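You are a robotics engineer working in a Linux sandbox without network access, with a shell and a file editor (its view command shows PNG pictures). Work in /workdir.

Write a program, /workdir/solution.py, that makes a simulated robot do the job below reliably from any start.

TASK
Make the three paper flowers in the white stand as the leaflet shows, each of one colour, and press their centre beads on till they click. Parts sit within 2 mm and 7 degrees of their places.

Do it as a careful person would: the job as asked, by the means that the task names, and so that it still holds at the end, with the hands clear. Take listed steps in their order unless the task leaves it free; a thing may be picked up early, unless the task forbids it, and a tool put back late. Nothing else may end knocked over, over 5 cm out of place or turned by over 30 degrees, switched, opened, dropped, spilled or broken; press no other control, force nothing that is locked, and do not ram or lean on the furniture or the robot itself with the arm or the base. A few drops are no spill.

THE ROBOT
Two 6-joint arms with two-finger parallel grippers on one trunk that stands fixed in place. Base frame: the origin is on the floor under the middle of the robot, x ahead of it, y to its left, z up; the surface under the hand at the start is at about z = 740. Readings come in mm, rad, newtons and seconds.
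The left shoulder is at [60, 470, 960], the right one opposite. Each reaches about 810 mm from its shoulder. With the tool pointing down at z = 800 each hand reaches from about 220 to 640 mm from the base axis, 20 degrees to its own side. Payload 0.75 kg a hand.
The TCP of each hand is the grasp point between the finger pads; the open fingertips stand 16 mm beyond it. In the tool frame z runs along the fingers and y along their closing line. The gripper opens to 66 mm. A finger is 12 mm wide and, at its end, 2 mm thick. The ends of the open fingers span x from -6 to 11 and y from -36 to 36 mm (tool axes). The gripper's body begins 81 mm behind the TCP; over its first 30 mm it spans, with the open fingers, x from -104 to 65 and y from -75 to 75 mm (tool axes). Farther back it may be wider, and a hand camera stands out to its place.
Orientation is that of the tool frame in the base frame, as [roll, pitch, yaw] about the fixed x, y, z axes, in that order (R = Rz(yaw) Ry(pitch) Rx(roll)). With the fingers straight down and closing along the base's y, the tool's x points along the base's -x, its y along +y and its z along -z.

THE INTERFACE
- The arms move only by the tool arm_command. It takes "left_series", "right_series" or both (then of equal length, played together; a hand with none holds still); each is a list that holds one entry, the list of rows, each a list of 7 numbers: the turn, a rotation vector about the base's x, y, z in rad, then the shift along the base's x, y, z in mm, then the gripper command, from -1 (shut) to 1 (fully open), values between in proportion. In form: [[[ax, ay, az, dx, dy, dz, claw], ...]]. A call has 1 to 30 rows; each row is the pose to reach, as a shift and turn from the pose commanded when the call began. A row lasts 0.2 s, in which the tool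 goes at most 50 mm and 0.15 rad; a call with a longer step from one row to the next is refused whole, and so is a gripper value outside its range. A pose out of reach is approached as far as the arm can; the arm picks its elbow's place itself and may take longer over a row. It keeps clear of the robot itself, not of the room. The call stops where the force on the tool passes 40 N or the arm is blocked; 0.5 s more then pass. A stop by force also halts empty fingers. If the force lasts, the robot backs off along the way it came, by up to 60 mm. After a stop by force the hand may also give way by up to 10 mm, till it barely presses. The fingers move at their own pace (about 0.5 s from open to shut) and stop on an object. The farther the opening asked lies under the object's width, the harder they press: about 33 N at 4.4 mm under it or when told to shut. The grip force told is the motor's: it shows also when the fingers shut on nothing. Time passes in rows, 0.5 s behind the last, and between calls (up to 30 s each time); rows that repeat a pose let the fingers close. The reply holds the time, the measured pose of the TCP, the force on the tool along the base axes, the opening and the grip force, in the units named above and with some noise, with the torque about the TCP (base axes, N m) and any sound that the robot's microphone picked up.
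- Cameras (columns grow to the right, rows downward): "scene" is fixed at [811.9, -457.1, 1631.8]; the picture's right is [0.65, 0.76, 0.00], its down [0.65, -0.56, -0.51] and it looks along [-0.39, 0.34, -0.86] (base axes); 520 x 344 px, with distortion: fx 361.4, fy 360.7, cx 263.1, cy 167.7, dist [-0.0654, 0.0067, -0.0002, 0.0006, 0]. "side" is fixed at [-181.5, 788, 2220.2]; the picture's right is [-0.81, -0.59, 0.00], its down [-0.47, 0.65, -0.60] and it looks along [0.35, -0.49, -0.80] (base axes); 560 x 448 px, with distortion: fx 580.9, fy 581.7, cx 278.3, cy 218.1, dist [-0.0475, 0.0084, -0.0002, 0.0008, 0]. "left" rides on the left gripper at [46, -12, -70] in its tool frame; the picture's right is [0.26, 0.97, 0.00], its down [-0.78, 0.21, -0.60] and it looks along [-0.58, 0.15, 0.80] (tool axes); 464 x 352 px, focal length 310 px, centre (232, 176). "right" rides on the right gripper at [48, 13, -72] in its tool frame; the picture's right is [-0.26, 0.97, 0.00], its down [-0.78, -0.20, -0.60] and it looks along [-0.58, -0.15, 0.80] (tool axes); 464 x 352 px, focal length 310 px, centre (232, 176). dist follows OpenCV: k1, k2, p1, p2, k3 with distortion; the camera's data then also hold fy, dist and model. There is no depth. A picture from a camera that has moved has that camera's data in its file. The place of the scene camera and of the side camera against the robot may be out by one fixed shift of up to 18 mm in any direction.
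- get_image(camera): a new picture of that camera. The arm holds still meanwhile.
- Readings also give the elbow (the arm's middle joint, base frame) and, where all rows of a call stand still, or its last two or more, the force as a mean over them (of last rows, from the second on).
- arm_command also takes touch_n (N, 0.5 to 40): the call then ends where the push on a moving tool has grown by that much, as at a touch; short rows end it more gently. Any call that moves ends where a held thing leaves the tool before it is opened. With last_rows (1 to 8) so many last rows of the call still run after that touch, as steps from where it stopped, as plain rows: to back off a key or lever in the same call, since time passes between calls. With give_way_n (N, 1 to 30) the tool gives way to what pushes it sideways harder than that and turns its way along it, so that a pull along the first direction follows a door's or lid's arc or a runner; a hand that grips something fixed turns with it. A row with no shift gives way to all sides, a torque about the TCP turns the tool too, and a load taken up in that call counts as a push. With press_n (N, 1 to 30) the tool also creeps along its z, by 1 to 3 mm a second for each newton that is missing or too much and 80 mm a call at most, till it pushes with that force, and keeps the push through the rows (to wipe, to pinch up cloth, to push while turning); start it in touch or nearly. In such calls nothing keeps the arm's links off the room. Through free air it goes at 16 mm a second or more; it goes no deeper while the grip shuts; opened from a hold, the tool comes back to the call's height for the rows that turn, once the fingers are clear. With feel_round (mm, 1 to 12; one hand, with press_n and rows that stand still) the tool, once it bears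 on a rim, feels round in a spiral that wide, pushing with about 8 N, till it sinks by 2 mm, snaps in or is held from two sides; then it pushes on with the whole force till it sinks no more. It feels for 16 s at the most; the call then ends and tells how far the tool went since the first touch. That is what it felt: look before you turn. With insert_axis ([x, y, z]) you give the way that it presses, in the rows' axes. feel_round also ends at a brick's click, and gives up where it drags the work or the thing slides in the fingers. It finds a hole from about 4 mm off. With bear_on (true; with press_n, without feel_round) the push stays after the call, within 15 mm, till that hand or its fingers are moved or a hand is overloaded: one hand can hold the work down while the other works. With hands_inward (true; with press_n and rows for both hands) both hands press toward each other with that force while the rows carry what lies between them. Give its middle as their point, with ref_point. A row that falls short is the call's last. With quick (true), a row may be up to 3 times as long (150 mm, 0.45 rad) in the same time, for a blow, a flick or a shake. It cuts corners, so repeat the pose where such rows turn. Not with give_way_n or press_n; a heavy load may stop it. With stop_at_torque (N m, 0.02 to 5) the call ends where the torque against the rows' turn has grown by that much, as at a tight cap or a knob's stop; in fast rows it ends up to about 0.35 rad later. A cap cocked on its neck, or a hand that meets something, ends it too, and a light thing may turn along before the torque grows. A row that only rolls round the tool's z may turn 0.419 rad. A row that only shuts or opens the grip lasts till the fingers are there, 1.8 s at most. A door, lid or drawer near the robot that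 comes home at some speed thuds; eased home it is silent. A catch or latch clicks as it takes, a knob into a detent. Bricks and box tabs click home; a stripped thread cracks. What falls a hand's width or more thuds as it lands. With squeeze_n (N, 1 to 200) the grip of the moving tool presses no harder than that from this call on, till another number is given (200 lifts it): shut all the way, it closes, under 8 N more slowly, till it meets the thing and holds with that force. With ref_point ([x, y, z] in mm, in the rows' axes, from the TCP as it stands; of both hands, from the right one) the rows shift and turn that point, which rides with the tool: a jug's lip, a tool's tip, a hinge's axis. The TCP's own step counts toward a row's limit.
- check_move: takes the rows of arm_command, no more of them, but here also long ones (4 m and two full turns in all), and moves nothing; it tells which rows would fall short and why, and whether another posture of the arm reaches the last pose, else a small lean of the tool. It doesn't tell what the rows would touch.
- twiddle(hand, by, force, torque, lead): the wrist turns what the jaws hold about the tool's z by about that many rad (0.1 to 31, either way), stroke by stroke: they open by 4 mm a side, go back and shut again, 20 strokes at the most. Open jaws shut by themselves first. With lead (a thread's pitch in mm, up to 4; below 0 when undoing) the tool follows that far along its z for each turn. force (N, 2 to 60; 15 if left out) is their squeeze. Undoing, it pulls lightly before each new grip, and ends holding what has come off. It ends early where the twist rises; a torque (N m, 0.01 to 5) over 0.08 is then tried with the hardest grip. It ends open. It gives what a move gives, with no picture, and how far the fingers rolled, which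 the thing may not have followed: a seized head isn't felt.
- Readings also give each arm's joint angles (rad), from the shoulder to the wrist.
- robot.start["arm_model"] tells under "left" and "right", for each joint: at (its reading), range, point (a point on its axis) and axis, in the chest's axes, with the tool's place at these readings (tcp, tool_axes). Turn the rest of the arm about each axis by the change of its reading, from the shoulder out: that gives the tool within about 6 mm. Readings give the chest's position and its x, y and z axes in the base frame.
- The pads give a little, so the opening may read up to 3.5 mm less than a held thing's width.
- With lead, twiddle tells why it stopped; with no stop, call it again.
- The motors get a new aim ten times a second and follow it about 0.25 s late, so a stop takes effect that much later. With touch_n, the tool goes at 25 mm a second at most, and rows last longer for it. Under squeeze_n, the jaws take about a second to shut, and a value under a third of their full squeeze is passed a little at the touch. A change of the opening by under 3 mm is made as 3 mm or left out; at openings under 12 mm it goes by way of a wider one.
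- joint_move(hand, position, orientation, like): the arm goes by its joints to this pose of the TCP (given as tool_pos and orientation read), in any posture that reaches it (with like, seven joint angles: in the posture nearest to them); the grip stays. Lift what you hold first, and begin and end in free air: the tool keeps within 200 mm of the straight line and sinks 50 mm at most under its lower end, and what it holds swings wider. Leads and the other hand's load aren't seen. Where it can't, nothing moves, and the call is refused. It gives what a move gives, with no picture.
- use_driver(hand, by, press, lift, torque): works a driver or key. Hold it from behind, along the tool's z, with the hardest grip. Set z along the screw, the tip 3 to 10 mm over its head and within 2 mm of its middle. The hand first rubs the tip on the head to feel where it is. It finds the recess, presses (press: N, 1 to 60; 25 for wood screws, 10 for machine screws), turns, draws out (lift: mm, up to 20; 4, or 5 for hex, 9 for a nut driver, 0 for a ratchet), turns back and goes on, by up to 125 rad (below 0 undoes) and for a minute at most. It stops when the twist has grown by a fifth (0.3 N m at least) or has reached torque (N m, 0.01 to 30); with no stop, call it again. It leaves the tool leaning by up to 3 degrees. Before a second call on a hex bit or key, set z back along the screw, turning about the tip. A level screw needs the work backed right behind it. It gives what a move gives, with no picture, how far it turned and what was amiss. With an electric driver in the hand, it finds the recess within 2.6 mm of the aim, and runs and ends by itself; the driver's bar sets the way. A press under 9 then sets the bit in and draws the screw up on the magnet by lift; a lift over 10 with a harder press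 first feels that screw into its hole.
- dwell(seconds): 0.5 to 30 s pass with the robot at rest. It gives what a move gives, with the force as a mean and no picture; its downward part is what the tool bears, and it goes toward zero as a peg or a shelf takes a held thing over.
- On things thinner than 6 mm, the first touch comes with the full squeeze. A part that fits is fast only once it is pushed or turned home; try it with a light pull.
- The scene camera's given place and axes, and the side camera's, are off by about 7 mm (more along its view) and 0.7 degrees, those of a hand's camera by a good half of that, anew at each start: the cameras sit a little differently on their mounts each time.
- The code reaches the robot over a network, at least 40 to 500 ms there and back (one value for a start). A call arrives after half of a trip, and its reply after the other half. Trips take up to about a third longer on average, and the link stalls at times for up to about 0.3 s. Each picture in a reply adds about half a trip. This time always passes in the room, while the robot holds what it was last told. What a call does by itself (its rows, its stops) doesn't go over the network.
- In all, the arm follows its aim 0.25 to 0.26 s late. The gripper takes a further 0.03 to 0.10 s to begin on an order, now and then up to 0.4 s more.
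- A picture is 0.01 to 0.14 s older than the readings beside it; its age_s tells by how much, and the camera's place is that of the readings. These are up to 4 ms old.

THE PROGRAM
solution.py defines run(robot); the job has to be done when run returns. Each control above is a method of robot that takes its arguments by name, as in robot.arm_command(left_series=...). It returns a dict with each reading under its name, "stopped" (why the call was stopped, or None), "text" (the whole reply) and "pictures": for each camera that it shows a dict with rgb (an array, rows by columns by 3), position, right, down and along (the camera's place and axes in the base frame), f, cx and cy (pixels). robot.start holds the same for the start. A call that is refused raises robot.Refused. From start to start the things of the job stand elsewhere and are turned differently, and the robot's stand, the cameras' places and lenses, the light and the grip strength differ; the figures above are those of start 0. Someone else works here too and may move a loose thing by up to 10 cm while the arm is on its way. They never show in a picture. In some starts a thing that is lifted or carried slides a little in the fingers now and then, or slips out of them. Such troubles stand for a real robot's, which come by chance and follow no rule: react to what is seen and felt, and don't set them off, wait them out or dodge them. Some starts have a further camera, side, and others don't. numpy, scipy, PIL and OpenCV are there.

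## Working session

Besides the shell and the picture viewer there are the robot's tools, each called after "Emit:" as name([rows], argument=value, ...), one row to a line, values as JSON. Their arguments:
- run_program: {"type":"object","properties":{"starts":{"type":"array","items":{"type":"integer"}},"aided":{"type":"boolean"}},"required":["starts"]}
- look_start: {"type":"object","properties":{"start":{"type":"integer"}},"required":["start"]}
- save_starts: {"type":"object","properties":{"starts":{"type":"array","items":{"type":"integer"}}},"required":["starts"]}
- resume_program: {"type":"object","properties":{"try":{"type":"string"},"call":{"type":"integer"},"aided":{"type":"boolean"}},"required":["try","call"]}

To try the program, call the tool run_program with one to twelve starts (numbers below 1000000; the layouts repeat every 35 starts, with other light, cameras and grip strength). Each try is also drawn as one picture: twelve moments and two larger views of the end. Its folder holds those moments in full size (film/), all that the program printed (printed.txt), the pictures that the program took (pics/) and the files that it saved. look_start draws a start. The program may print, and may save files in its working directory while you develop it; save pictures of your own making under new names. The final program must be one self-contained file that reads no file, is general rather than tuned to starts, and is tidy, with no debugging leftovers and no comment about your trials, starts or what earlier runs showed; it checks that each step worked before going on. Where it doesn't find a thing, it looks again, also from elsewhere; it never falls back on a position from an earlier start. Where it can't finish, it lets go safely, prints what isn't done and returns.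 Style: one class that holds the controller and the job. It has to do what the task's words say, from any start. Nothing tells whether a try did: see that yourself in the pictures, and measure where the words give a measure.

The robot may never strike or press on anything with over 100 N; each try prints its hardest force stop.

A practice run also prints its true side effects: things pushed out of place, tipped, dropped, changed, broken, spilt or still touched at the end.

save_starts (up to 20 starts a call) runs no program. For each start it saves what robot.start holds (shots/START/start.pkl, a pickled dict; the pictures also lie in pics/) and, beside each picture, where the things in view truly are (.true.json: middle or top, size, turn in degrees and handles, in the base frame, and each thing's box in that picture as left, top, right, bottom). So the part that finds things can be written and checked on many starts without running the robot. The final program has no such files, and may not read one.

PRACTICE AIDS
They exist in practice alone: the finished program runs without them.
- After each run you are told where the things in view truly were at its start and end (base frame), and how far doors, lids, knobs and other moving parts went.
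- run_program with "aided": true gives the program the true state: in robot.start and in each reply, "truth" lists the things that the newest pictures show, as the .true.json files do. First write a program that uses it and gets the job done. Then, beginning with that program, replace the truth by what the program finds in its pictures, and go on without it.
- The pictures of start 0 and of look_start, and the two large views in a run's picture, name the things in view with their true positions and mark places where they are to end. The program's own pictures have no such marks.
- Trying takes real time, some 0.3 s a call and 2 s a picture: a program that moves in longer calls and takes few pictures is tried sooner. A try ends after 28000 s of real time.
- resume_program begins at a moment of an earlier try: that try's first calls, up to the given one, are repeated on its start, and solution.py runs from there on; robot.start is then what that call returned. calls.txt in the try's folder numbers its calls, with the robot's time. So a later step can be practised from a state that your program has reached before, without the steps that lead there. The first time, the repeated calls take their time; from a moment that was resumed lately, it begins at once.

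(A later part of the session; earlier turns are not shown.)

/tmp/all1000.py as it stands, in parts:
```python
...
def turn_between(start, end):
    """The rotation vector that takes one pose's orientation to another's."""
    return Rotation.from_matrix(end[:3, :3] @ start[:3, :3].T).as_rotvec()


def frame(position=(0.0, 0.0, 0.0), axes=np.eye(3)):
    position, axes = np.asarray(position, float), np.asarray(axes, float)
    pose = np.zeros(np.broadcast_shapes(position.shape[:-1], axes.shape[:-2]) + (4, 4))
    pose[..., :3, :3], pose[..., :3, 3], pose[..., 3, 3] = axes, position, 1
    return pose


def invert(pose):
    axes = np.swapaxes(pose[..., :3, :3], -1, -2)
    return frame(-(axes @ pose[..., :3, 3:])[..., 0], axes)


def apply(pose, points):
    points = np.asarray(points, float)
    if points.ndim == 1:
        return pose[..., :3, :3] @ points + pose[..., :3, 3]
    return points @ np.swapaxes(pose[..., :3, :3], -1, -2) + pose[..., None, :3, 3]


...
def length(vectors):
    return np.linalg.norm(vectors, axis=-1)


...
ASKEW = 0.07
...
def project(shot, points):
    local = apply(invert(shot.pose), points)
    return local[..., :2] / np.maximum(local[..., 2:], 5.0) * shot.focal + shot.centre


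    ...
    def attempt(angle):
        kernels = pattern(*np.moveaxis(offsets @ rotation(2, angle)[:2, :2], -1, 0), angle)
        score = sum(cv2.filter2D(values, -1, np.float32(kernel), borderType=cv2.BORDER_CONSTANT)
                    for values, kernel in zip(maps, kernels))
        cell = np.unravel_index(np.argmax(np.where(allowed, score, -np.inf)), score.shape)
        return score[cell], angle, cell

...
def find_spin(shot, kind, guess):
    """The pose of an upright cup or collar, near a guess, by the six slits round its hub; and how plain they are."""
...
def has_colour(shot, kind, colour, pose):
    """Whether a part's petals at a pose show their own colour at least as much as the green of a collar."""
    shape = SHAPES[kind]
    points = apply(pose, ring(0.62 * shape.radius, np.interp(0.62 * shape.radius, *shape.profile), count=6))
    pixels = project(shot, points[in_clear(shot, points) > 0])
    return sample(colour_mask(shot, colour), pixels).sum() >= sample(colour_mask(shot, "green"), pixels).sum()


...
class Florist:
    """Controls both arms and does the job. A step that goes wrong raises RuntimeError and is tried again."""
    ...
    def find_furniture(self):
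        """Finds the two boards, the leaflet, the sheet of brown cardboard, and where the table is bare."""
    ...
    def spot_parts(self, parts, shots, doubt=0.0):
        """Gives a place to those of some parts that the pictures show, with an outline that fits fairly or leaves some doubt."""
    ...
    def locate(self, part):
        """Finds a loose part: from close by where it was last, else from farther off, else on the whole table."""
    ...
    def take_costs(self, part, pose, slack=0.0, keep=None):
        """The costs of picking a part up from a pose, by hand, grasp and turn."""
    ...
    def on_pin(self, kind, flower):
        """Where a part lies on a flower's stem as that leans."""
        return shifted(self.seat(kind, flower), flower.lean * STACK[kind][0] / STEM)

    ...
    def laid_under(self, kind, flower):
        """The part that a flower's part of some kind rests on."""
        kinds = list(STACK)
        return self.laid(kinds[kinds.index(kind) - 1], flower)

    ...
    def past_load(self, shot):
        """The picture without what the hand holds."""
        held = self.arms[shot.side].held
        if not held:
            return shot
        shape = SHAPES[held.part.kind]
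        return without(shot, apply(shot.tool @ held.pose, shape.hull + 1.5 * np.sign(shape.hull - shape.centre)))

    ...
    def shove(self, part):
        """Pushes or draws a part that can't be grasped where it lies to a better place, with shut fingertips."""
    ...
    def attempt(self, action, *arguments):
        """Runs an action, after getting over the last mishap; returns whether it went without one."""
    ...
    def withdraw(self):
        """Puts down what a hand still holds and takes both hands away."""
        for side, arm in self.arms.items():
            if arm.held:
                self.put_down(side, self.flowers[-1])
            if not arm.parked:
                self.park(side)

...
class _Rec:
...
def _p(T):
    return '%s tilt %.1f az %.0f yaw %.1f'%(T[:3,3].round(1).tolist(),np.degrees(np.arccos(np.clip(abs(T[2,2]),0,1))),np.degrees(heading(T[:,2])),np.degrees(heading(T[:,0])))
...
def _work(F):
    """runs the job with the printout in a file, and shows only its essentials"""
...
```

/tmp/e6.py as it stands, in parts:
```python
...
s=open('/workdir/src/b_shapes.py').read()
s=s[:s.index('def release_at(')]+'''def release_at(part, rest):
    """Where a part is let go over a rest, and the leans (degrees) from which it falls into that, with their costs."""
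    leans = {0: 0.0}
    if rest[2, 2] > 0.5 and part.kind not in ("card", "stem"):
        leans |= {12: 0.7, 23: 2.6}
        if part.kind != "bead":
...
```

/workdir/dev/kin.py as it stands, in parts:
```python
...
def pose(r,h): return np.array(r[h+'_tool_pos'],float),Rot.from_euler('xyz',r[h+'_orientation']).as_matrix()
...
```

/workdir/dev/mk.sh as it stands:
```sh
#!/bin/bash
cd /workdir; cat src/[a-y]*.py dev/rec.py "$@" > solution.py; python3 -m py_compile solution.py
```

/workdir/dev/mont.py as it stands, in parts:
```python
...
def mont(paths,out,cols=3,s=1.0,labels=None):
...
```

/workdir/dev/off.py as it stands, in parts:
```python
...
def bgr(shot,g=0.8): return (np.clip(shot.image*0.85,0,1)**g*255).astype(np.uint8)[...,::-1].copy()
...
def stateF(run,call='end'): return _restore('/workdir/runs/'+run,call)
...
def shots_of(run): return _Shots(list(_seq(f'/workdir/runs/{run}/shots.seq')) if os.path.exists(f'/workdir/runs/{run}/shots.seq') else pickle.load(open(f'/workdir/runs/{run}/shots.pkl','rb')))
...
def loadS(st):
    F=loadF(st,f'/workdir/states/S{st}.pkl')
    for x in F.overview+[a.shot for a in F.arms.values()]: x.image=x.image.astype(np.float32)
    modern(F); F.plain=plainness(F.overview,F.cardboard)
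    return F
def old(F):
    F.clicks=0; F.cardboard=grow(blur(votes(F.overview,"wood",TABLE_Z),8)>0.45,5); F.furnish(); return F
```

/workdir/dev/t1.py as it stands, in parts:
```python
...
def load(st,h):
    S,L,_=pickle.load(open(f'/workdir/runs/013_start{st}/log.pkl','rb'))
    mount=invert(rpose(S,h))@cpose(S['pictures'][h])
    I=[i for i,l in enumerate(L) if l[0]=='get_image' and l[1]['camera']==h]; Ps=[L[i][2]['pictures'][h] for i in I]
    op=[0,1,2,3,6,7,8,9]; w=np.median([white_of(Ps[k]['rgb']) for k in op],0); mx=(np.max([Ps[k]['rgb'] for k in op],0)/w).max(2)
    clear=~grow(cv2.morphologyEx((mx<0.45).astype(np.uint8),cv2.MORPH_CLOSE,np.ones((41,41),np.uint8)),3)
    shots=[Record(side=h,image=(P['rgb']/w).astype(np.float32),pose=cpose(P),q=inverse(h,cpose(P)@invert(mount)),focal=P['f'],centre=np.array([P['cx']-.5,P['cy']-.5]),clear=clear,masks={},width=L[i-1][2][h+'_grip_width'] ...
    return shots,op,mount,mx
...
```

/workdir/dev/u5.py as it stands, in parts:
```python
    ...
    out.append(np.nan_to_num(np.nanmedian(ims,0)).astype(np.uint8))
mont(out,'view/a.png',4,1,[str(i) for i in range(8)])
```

```bash
cd /workdir && cat > dev/w1.py <<'E'
exec(open('/workdir/dev/off.py').read())
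def mark_before(run,call): return max(k for k in pickle.load(open(f'/workdir/runs/{run}/marks.pkl','rb')) if k!='end' and k<=call)
class Stop(Exception): pass
def dry(F):
    def stop(*a,**k): raise Stop
    F.travel=stop
for run,call,kind,colour in [('031_start48',446,'middle','yellow'),('031_start40',None,None,None)]:
    F=old(stateF(run,mark_before(run,call) if call else 'end')); dry(F)
    if kind: parts=[p for p in F.parts if p.kind==kind and p.colour==colour]
    else: parts=[p for p in F.parts if not p.placed and (p.pose is not None and p.pose[0,3]>740 or p.pose is None)]
    for p in parts:
        if p.pose is None:
            print(p.kind,p.colour,p.last); p.pose=frame([792,212,740])
        print(run,p.kind,p.colour,_p(p.pose),F.take_costs(p,p.pose).min(),F.take_costs(p,p.pose,1.).min()); t=time.time()
        try: F.shove(p)
        except Stop: pass
        except RuntimeError as e: print(e)
        print('%.1fs'%(time.time()-t))
E
python3 dev/w1.py; sed -n 225,320p src/b_shapes.py
```

```text
031_start48 middle yellow [579.4, 10.7, 740.0] tilt 0.0 az 0 yaw 26.4 inf inf
shove middle left [-0.38  0.92  0.  ] True 7.3 [575.8, 24.2, 760.6] tilt 37.0 az -75 yaw -75.0
1.7s

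def grasp_table(width, gape, squeeze, turns, upright, fallen=()):
    """The ways to hold a part, which looks the same so many times in a full turn."""
    poses, costs = map(np.array, zip(*upright, *fallen))
    return Record(width=width, gape=gape, squeeze=squeeze, poses=poses, costs=costs,
                  fallen=np.arange(len(costs)) >= len(upright),
                  symmetry=frame(axes=rotation(2, np.arange(turns) * 2 * np.pi / turns)))


UPTURNED = frame(axes=rotation(0, np.pi))
ON_SIDE = frame(axes=rotation(1, np.pi / 2))
SIDE_TILTS = {-50: 0.3, -42: 0.1, -33: 0, -22: 0, 0: 0, 20: 0, 32: 0, 42: 0.1, 50: 0.4}
FLIP_TILTS = {50: 0, 43: 0.3, 36: 0.8, -46: 1}
GRASPS = {
    "card": grasp_table(54, OPEN, 6, 2, pinches(
        {(x, 1.5): (x / 40) ** 2 for x in (0, 25, -25, 50, -50, 75, -75)}, {0: 0},
        {20: 0, 10: 0.1, 30: 0.1, 0: 0.4, 38: 0.5, 45: 1.2, -15: 1, -30: 1.5, -42: 2}, {5.6: 0, 1.0: 4})),
    "stem": grasp_table(7, 36, 8, 24, pinches({(0, 79): 0}, {0: 0}, {55: 0, 48: 0.3, 62: 0.4}, {6.4: 0}),
                        pinches({(78, 0): 0}, {0: 0, 180: 0}, SIDE_TILTS, {5.5: 0}, ON_SIDE)),
    "bead": grasp_table(15, 30, 15, 24,
                        pinches({(0, 11): 0}, {0: 0}, {30: 0, 22: 0.2, 38: 0.2, 12: 0.7, 45: 0.8, 53: 2.0}, {5.3: 0}),
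                        pinches({(8, 0): 0, (10, 0): 0.4}, {0: 0, 180: 0}, SIDE_TILTS, {6: 0}, ON_SIDE)
                        + pinches({(9.2, 0): 2}, {90: 0, 270: 0}, {-25: 0, 0: 0, 25: 0, 40: 0.2}, {6: 0}, ON_SIDE)),
    "collar": grasp_table(54, OPEN, 5, 6, petal_pinches(7.3, {30: 0}, {6.7: 0, 4.5: 2})
                          + pinches({(-12, 7.3): 3}, {0: 0}, {30: 0, 20: 0.2, 36: 0.1, 41: 0.3, 50: 1.2}, {6.7: 0})
                          + pinches({(12, 7.3): 3}, {0: 0}, {-35: 1, -41: 1, -47: 1}, {6.7: 0}),
                          pinches({(0, -2): 0}, dict.fromkeys((0, 20, 40), 0), FLIP_TILTS, {3: 0}, UPTURNED)),
    **{kind: grasp_table(2 * SHAPES[kind].radius, min(2 * SHAPES[kind].radius + 14, OPEN), 5, 6,
                         petal_pinches(SHAPES[kind].height - 1, {30: 0, 0: 0.3, 15: 1, 45: 1}, {9: 0, 6: 1}),
                         pinches({(0, -SHAPES[kind].height + 3): 0}, {30: 0, 0: 0.3}, FLIP_TILTS, {2.6: 0}, UPTURNED))
       for kind in CUPS},
}
# By how much the fingers open round a part that is on its pin, where the cup under it leaves them little room.
PLAY = {"collar": 12, "large": 10, "middle": 5, "small": 5, "bead": 4.5}
# Grasps for turning a part there.
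TWISTS = {kind: grasp_table(GRASPS[kind].width, GRASPS[kind].width + PLAY[kind], GRASPS[kind].squeeze, 6,
                            pinches({(0, height): 0}, {30: 0}, {30: 0, 20: 0.2, 38: 0.2, 5: 0.6, 46: 0.6}, {depth: 0}))
          for kind, height, depth in (("collar", 7.3, 6), ("large", 12, 6), ("middle", 12, 3.5), ("small", 11, 3.5))}

# The parts of a flower in the leaflet's order: height over the stem's foot, turn from the stand's row,
# and how far over that height the part is let go.
STACK = {"stem": (0.0, 0.0, 0.0), "collar": (100.0, SIXTH / 2, 3.0), "large": (107.8, 0.0, 4.0),
         "middle": (110.8, SIXTH / 2, 7.0), "small": (113.8, 0.0, 7.5), "bead": (116.8, 0.0, 3.2)}
# Each flower's colour, its place along the stand's row, which runs to the robot's left, and its hole's depth.
FLOWERS = (("pink", PITCH, 39.0), ("purple", -PITCH, 39.0), ("yellow", 0.0, 21.0))
ROUND = ("stem", "bead")
NAMES = {"card": "card", "stem": "stem", "collar": "collar", "bead": "bead", **{kind: kind + " cup" for kind in CUPS}}
# How deep a stem is led into its hole, and how far over the table a part is let go.
ENTRY = 14.0
DROP = 1.5
# How far a part is pushed at a time to get it free.
SHOVE = 45.0
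# The cost of one more grasp, and of a grasp with little room to spare.
RELAY = 5.0
SQUEEZE_IN = 4.0
TRIES_PER_GRASP = 3
# The mishaps that a step may have.
PATIENCE = 16
# By how much petals may be turned, and a flower's head be off its place, before that is put right.
ASKEW = 0.07
ASLANT = 3.0
# How far over its seat a bead lies before it clicks.
UNCLICKED = 1.3
# The opening with which the fingertips straddle a bead's dome, and how high over the bead's foot they meet it.
STRADDLE = 7.0
STRADDLE_Z = 17.6
# The force with which the fingertips bear on a thing to draw it along, in N.
NUDGE = 2.0
# The share of a part's outline that may disagree with a close picture.
FAIR_MISS = {"card": 0.15, "stem": 0.3, "bead": 0.25, "collar": 0.18, **dict.fromkeys(CUPS, 0.15)}


def has_fallen(kind, pose):
    """Whether a stem or bead lies on its side, or another part upside down."""
    return pose[2, 2] < (0.5 if kind in ROUND else -0.6)


def span(kind, pose, slack):
    """How wide a part is where it is taken, and how far the fingers open for it: less, where room is short."""
    width, gape = (14, 30) if kind == "collar" and has_fallen(kind, pose) else (GRASPS[kind].width, GRASPS[kind].gape)
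    return width, gape - 0.48 * slack * (gape - width)


def side_axes(kind, direction):
    """The axes of a stem or bead that lies on its side, with its top toward a direction."""
    return rotation(2, direction) @ rotation(1, np.pi / 2 - 0.035 * (kind == "stem"))


def release_at(part, rest):
    """Where a part is let go over a rest, and the leans (degrees) from which it falls into that, with their costs."""
    leans = {0: 0.0}
    if rest[2, 2] > 0.5 and part.kind not in ("card", "stem"):
        leans |= {12: 0.7, 23: 2.6}
        if part.kind != "bead":
            leans |= {38: 7.0} if part.pose[2, 2] > 0.5 else {38: 4.0, 55: 5.0, 70: 6.0, 80: 8.0}
    return shifted(rest, DROP * UP), leans | {-lean: cost for lean, cost in leans.items()}
```

```bash
cd /workdir && sed -n 380,434p src/c2_find.py; ls states | tr '\n' ' '; cat dev/mkstate.py | head -30
```

```text
    return guess + weights @ shifts / weights.sum() if (evidence > 0.5).mean() > 0.06 else guess


def find_spin(shot, kind, guess):
    """The pose of an upright cup or collar, near a guess, by the six slits round its hub; and how plain they are."""
    shape, angles = SHAPES[kind], np.radians(np.arange(360))
    radii = np.linspace(7.8, 6.5 + 0.42 * (shape.radius - 6.5), 5)[:, None]
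    disc = np.dstack([radii * np.cos(angles), radii * np.sin(angles), np.interp(radii, *shape.profile) + 0 * angles])
    width = np.round(np.degrees(1.7 / radii[:, 0])).astype(int)
    best = 0.0, guess
    for shift in box_corners(*[np.linspace(-1.8, 1.8, 7)] * 2, [0]):
        points = apply(shifted(guess, shift), disc)
        logs, odd = logs_at(shot, points), 0.0
        for row, apart, clear in zip(logs, width, in_clear(shot, points)):
            before, after = (row - np.roll(row, sign * apart, 0) for sign in (1, -1))
            odd = odd + np.tanh(np.sqrt(np.maximum((before * after).sum(1), 0)) / 0.5) * clear / len(radii)
        comb = np.sort(odd.reshape(6, 60), 0)[1:].mean(0)
        crest = np.maximum(comb - 0.6 * comb.max(), 0)
        if comb.max() - np.median(comb) > best[0]:
            spin = np.angle(-crest @ np.exp(6j * angles[:60])) / 6
            best = comb.max() - np.median(comb), shifted(guess, shift) @ frame(axes=rotation(2, spin))
    return best[::-1]


def has_colour(shot, kind, colour, pose):
    """Whether a part's petals at a pose show their own colour at least as much as the green of a collar."""
    shape = SHAPES[kind]
    points = apply(pose, ring(0.62 * shape.radius, np.interp(0.62 * shape.radius, *shape.profile), count=6))
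    pixels = project(shot, points[in_clear(shot, points) > 0])
    return sample(colour_mask(shot, colour), pixels).sum() >= sample(colour_mask(shot, "green"), pixels).sum()


def find_petals(shot, kind, colour, seat):
    """The pose of the uppermost part on a pin, near its seat; None unless it is of that kind.

    One that is turned as the part under it would be has to show its rim too.
    """
    shape, (pose, plainness) = SHAPES[kind], find_spin(shot, kind, seat)
    ways = rotation(2, np.add.outer(np.arange(6) * SIXTH, [-0.12, 0, 0.12]).ravel())[..., 0]
    points = apply(pose, np.multiply.outer(shape.radius + np.arange(-2.4, 2.5, 0.4), ways) + shape.height * UP)
    logs, clear = logs_at(shot, points), in_clear(shot, points).all(0)
    rim = (clear.sum() > 3 and np.median(length(logs[3:] - logs[:-3]).max(0)[clear]) > 0.21
           and sample(colour_mask(shot, colour), project(shot, points[0, clear])).mean() > 0.5)
    print('petals', kind, colour, 'spin %.1f' % np.degrees(turn_between(seat, pose)[2]), 'plain %.2f' % plainness, rim)  # DEBUG
    return pose if plainness > 0.36 and has_colour(shot, kind, colour, pose) and (rim or abs(turn_between(seat, pose)[2]) < 0.2) else None


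def find_bloom(shot, colour, seat):
    """The pose of a flower's large cup, near its seat, by the flower's outline; or None."""
    view = without(shot, apply(seat, rings((8.5, 9), (8.5, 28))))
    pose, miss = fit(SHAPES["large"], [colour], seat, [view], (4, 12, 0.03, 0.2), (5, 2.5, 0, 0))
    print('bloom', colour, (pose - seat)[:3, 3].round(1), 'spin %.1f' % np.degrees(turn_between(seat, pose)[2]), 'miss %.2f' % miss)  # DEBUG
    return pose if miss < 0.25 else None


G0.pkl G1.pkl G13.pkl G14.pkl G18.pkl G26.pkl G3.pkl G33.pkl G5.pkl G8.pkl H0.pkl H1.pkl H13.pkl H14.pkl H18.pkl H26.pkl H3.pkl H33.pkl H5.pkl H8.pkl S0.pkl S10.pkl S11.pkl S12.pkl S13.pkl S14.pkl S15.pkl S16.pkl S17.pkl S18.pkl S19.pkl S2.pkl S22.pkl S23.pkl S24.pkl S25.pkl S26.pkl S27.pkl S28.pkl S29.pkl S3.pkl S30.pkl S31.pkl S32.pkl S33.pkl S34.pkl S4.pkl S5.pkl S6.pkl S7.pkl S8.pkl S9.pkl pins.pkl pins29.pkl """mkstate.py run... : the state after the survey -> states/S<start>.pkl"""
exec(open('/workdir/dev/off.py').read())
import io,contextlib
for run in sys.argv[1:]:
    st=int(run.split('start')[1]); d='/workdir/runs/'+run
    try: M=pickle.load(open(d+'/marks.pkl','rb')); F=stateF(run,min(k for k in M if k!='end'))
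    except Exception:
        F=Florist(Record(start=pickle.load(open(f'/workdir/shots/{st}/start.pkl','rb')))); F.robot=None
        O=pickle.load(open(d+'/base.pkl','rb'))[0]; S=shots_of(run) if os.path.exists(d+'/shots.pkl') else None
        for s in O: s.image=s.image.astype(np.float32)
        F.overview=O; F.rounds=1
        with contextlib.redirect_stdout(io.StringIO()):
            for h,a in F.arms.items():
                own=[s for s in O if s.side==h]; a.white=np.full(3,220.); a.mount=invert(own[0].tool)@own[0].pose; a.shot=own[-1]
                F.set_errors(h,np.zeros(19),own); a.joints=own[-1].joints; a.aim=forward(h,a.joints); a.synced=True
            F.arms['left'].joints=inverse('left',frame([290,450,1080],leaning(np.pi,0))); F.arms['left'].aim=forward('left',F.arms['left'].joints); F.arms['left'].parked=True
            ok=F.calibrate(); F.find_furniture()
            F.stand.pose=find_bare_stand([without(shot, easel_body(F.easel)) for shot in O]); F.stand.sure=True
            if F.stand.pose[1,0]<0: F.stand.pose=F.stand.pose@frame(axes=rotation(2,np.pi))
            F.spot_parts(F.parts,O)
    F.reply=None; F.overview=[_light(s) for s in F.overview]
    for a in F.arms.values(): a.shot=_light(a.shot)
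    for f in F.flowers: f.clicked=False
    pickle.dump(F.__dict__,open(f'/workdir/states/S{st%35}.pkl','wb')); print(run,_p(F.stand.pose),[(p.kind,p.colour) for p in F.parts if p.pose is None],flush=True)
```

```bash
cd /workdir && cat > dev/w2.py <<'E'
exec(open('/workdir/dev/off.py').read())
import io,contextlib
for st in map(int,sys.argv[1:]):
    F=loadS(st); was=[(p.kind,p.colour,p.pose) for p in F.parts]; st0=F.stand.pose; t=time.time()
    for p in F.parts: p.pose=None
    with contextlib.redirect_stdout(io.StringIO()):
        F.find_furniture(); F.spot_parts(F.parts,F.overview)
    odd=[(p.kind,p.colour) if p.pose is None else (p.kind,_p(p.pose)) for p in F.parts if p.pose is None or min([length((p.pose-w[2])[:3,3]) for w in was if w[0]==p.kind and w[2] is not None]+[99])>5]
    print(st,'%.0fs'%(time.time()-t),odd,flush=True)
E
(python3 dev/w2.py 0 2 3 4 5 6 7 8 9 10 11 12 13 14 15 16 > /tmp/a.txt 2>&1 &  python3 dev/w2.py 17 18 19 22 23 24 25 26 27 28 29 30 31 32 33 34 > /tmp/b.txt 2>&1; wait); cat /tmp/a.txt /tmp/b.txt | grep -v "\[\]$" | cut -c1-250; cat /tmp/a.txt /tmp/b.txt | wc -l
```

```text
2 16s [('bead', '[463.4, -223.8, 755.5] tilt 90.0 az -142 yaw -142.4')]
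3 16s [('bead', '[618.3, -124.3, 740.0] tilt 0.0 az 0 yaw 1.9')]
4 14s [('bead', '[420.8, -106.2, 740.0] tilt 0.0 az 0 yaw -68.9')]
13 16s [('bead', '[413.3, -194.7, 740.0] tilt 0.0 az 0 yaw 108.7')]
16 27s [('bead', '[646.7, -36.8, 740.0] tilt 0.0 az 0 yaw -4.5')]
24 15s [('small', '[708.3, 255.9, 735.0] tilt 0.0 az 0 yaw 14.2')]
25 18s [('bead', '[366.5, -169.9, 747.5] tilt 90.0 az -158 yaw -157.6')]
28 17s [('bead', '[386.5, -63.6, 740.0] tilt 0.0 az 0 yaw -71.5')]
33 16s [('bead', '[493.1, -104.0, 748.0] tilt 0.0 az 0 yaw -58.0'), ('bead', '[577.3, -0.1, 740.0] tilt 0.0 az 0 yaw -2.0')]
34 16s [('bead', '[572.2, -285.3, 748.0] tilt 0.0 az 0 yaw -2.5')]
32
```

```bash
cd /workdir && cat > dev/w3.py <<'E'
"""check_under and check_petals colour tests on recorded pictures"""
exec(open('/workdir/dev/off.py').read())
n=bad=0
for run in sys.argv[1:]:
    M=sorted(k for k in pickle.load(open(f'/workdir/runs/{run}/marks.pkl','rb')) if k!='end'); S=shots_of(run); T=open(f'/workdir/runs/{run}/trace.txt').read().split('\n')
    heads={int(l.split()[2]):l.split()[5:] for l in T if l.startswith('== call')}
    last={}
    for i,x in enumerate(S.S):
        if x.by=='peek' and x.held and x.held[0] in ('large','middle','small','bead'): last[max(k for k in M if k<=x.call)]=i
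    for m,i in last.items():
        nxt=[k for k in M if k>m]
        if not nxt: continue
        F=old(stateF(run,m)); G=stateF(run,nxt[0]); s=S[i]; fl=[f for f in F.flowers if f.colour==heads[m][1]][0]
        seg=T[[j for j,l in enumerate(T) if l.startswith('== call %d '%m)][0]+1:]; seg=seg[:[j for j,l in enumerate(seg) if l.startswith(('== call','calls'))][0]]
        si=[l for l in seg if l.startswith('sight')]
        if not si: continue
        for l in si: fl.lean=fl.lean+np.array(l[7:-1].split(),float)
        F.arms[s.side].held.pose=s.held[2]; F.arms[s.side].shot=s
        under=F.laid_under(s.held[0],fl); seat=F.on_pin(under.kind,fl); sh=F.past_load(s); pose,pl=find_spin(sh,under.kind,seat)
        ok=has_colour(sh,under.kind,under.colour,pose); n+=1
        if not ok or (pl>.45 and abs(turn_between(seat,pose)[2])>1.4*ASKEW): print(run,i,m,under.kind,under.colour,ok,'%.2f'%pl,np.degrees(turn_between(seat,pose)[2]).round(1))
print(n)
E
python3 dev/w3.py 031_start4{0,1,2,3,4,5} > /tmp/c.txt 2>&1 & cd /workdir; python3 dev/w3.py 031_start4{6,7,8,9} 031_start5{0,1}; wait; cat /tmp/c.txt
```

```text
031_start48 128 516 middle pink True 0.86 -5.8
031_start42 144 611 middle yellow False 0.51 -0.7
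Traceback (most recent call last):
  File "/workdir/dev/w3.py", line 5, in <module>
    M=sorted(k for k in pickle.load(open(f'/workdir/runs/{run}/marks.pkl','rb')) if k!='end'); S=shots_of(run); T=open(f'/workdir/runs/{run}/trace.txt').read().split('\n')
                                    ~~~~^^^^^^^^^^^^^^^^^^^^^^^^^^^^^^^^^^^^^^^
FileNotFoundError: [Errno 2] No such file or directory: '/workdir/runs/031_start44/marks.pkl'Traceback (most recent call last):
  File "/workdir/dev/w3.py", line 5, in <module>
    M=sorted(k for k in pickle.load(open(f'/workdir/runs/{run}/marks.pkl','rb')) if k!='end'); S=shots_of(run); T=open(f'/workdir/runs/{run}/trace.txt').read().split('\n')
                                    ~~~~^^^^^^^^^^^^^^^^^^^^^^^^^^^^^^^^^^^^^^^
FileNotFoundError: [Errno 2] No such file or directory: '/workdir/runs/031_start51/marks.pkl'
```

```bash
cd /workdir && cat > dev/w4.py <<'E'
exec(open('/workdir/dev/off.py').read())
ims=[]
for st,pts in [(2,[463.4,-223.8,750]),(3,[618,-124,748]),(4,[420.8,-106,748]),(16,[646.7,-36.8,748]),(25,[366,-170,748]),(28,[386,-63,748]),(33,[493,-104,755]),(33,[577,0,748]),(34,[572,-285,755]),(24,[708,256,745])]:
    F=loadS(st); print(st,[None if p.pose is None else p.pose[:3,3].round().tolist() for p in F.parts if p.kind=='bead'])
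    pts=np.array(pts,float); sc=[]
    for s in F.overview:
        px=project(s,pts); z=apply(invert(s.pose),pts)[2]
        if 30<px[0]<434 and 30<px[1]<250 and z>0: sc.append((z,s,px))
    z,s,px=min(sc,key=lambda a:a[0]); x,y=px.astype(int); im=cv2.resize(bgr(s)[y-30:y+30,x-30:x+30],(200,200),interpolation=cv2.INTER_CUBIC); cv2.putText(im,str(st),(3,15),0,.5,(0,0,255)); ims.append(im)
mont(ims,'view/a.png',5,1)
E
python3 dev/w4.py
```

```text
2 [[458.0, -229.0, 748.0], [624.0, -186.0, 740.0], [348.0, -153.0, 740.0]]
3 [[488.0, -192.0, 748.0], [714.0, -376.0, 740.0], [618.0, -125.0, 754.0]]
4 [[654.0, -306.0, 740.0], [484.0, -101.0, 748.0], [421.0, -107.0, 753.0]]
16 [[404.0, -67.0, 756.0], [487.0, -128.0, 748.0], [645.0, -38.0, 755.0]]
25 [[358.0, -173.0, 740.0], [653.0, -350.0, 740.0], [369.0, -203.0, 748.0]]
28 [[634.0, -163.0, 748.0], [493.0, -250.0, 756.0], [386.0, -64.0, 755.0]]
33 [[494.0, -104.0, 763.0], [571.0, -3.0, 748.0], [289.0, -36.0, 740.0]]
33 [[494.0, -104.0, 763.0], [571.0, -3.0, 748.0], [289.0, -36.0, 740.0]]
34 [[288.0, -55.0, 748.0], [345.0, -23.0, 740.0], [572.0, -295.0, 756.0]]
24 [[584.0, -254.0, 756.0], [349.0, -152.0, 748.0], [396.0, -200.0, 756.0]]
```

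View /workdir/view/a.png

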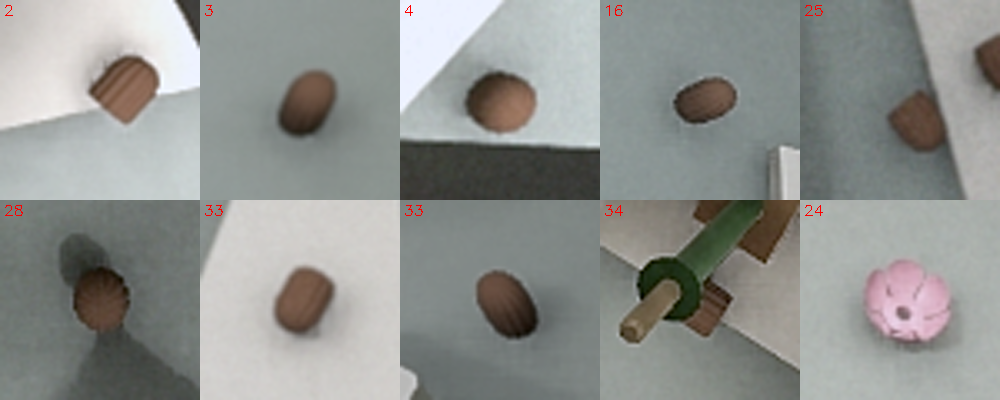

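```bash
cd /workdir && cat > dev/e16.py <<'E'

_LIMIT=800
def run(robot):
    import os,re
    st=int(re.findall(r'start(\d+)',os.getcwd())[0])
    F=Florist(_Rec(robot)); fl=F.flowers[st%3]
    F.steps=[s for s in F.steps if s.flower is None or s.flower is fl]
    for s in F.steps:
        if s.kind=='bead': s.patience=3
    contacts=Florist.contacts; withdraw=Florist.withdraw; done=[]
    def test(kind,which):
        part=next((p for p in F.parts if p.kind==kind and not p.placed and p.pose is not None),None)
        if part is None or F.reply['clock']>720: return
        print('== call %d t %.0f TEST %s %s'%(F.robot.n(),F.reply['clock'],kind,which))
        if not part.sure: F.locate(part)
        before=part.pose
        Florist.contacts=lambda self,p,w:[c for k,c in enumerate(contacts(self,p,w)) if {'push':k<2,'hub':k==2,'petal':k>2}[which]]
        try: F.shove(part)
        finally: Florist.contacts=contacts
        want=part.pose; F.locate(part)
        print('SHOVED',kind,which,_p(before),'want',(want-before)[:3,3].round(),'got',(part.pose-before)[:3,3].round(),'up %.2f'%part.pose[2,2])
    def tests(self):
        if not done:
            done.append(1)
            for kind,which in [[('middle','hub'),('bead','push')],[('small','petal'),('collar','push')],[('collar','hub'),('large','push')],[('large','petal'),('small','hub')]][st%4]:
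                self.attempt(test,kind,which)
        withdraw(self)
    Florist.withdraw=tests
    _work(F)
E
dev/mk.sh dev/e16.py
```

```text
(no output)
```

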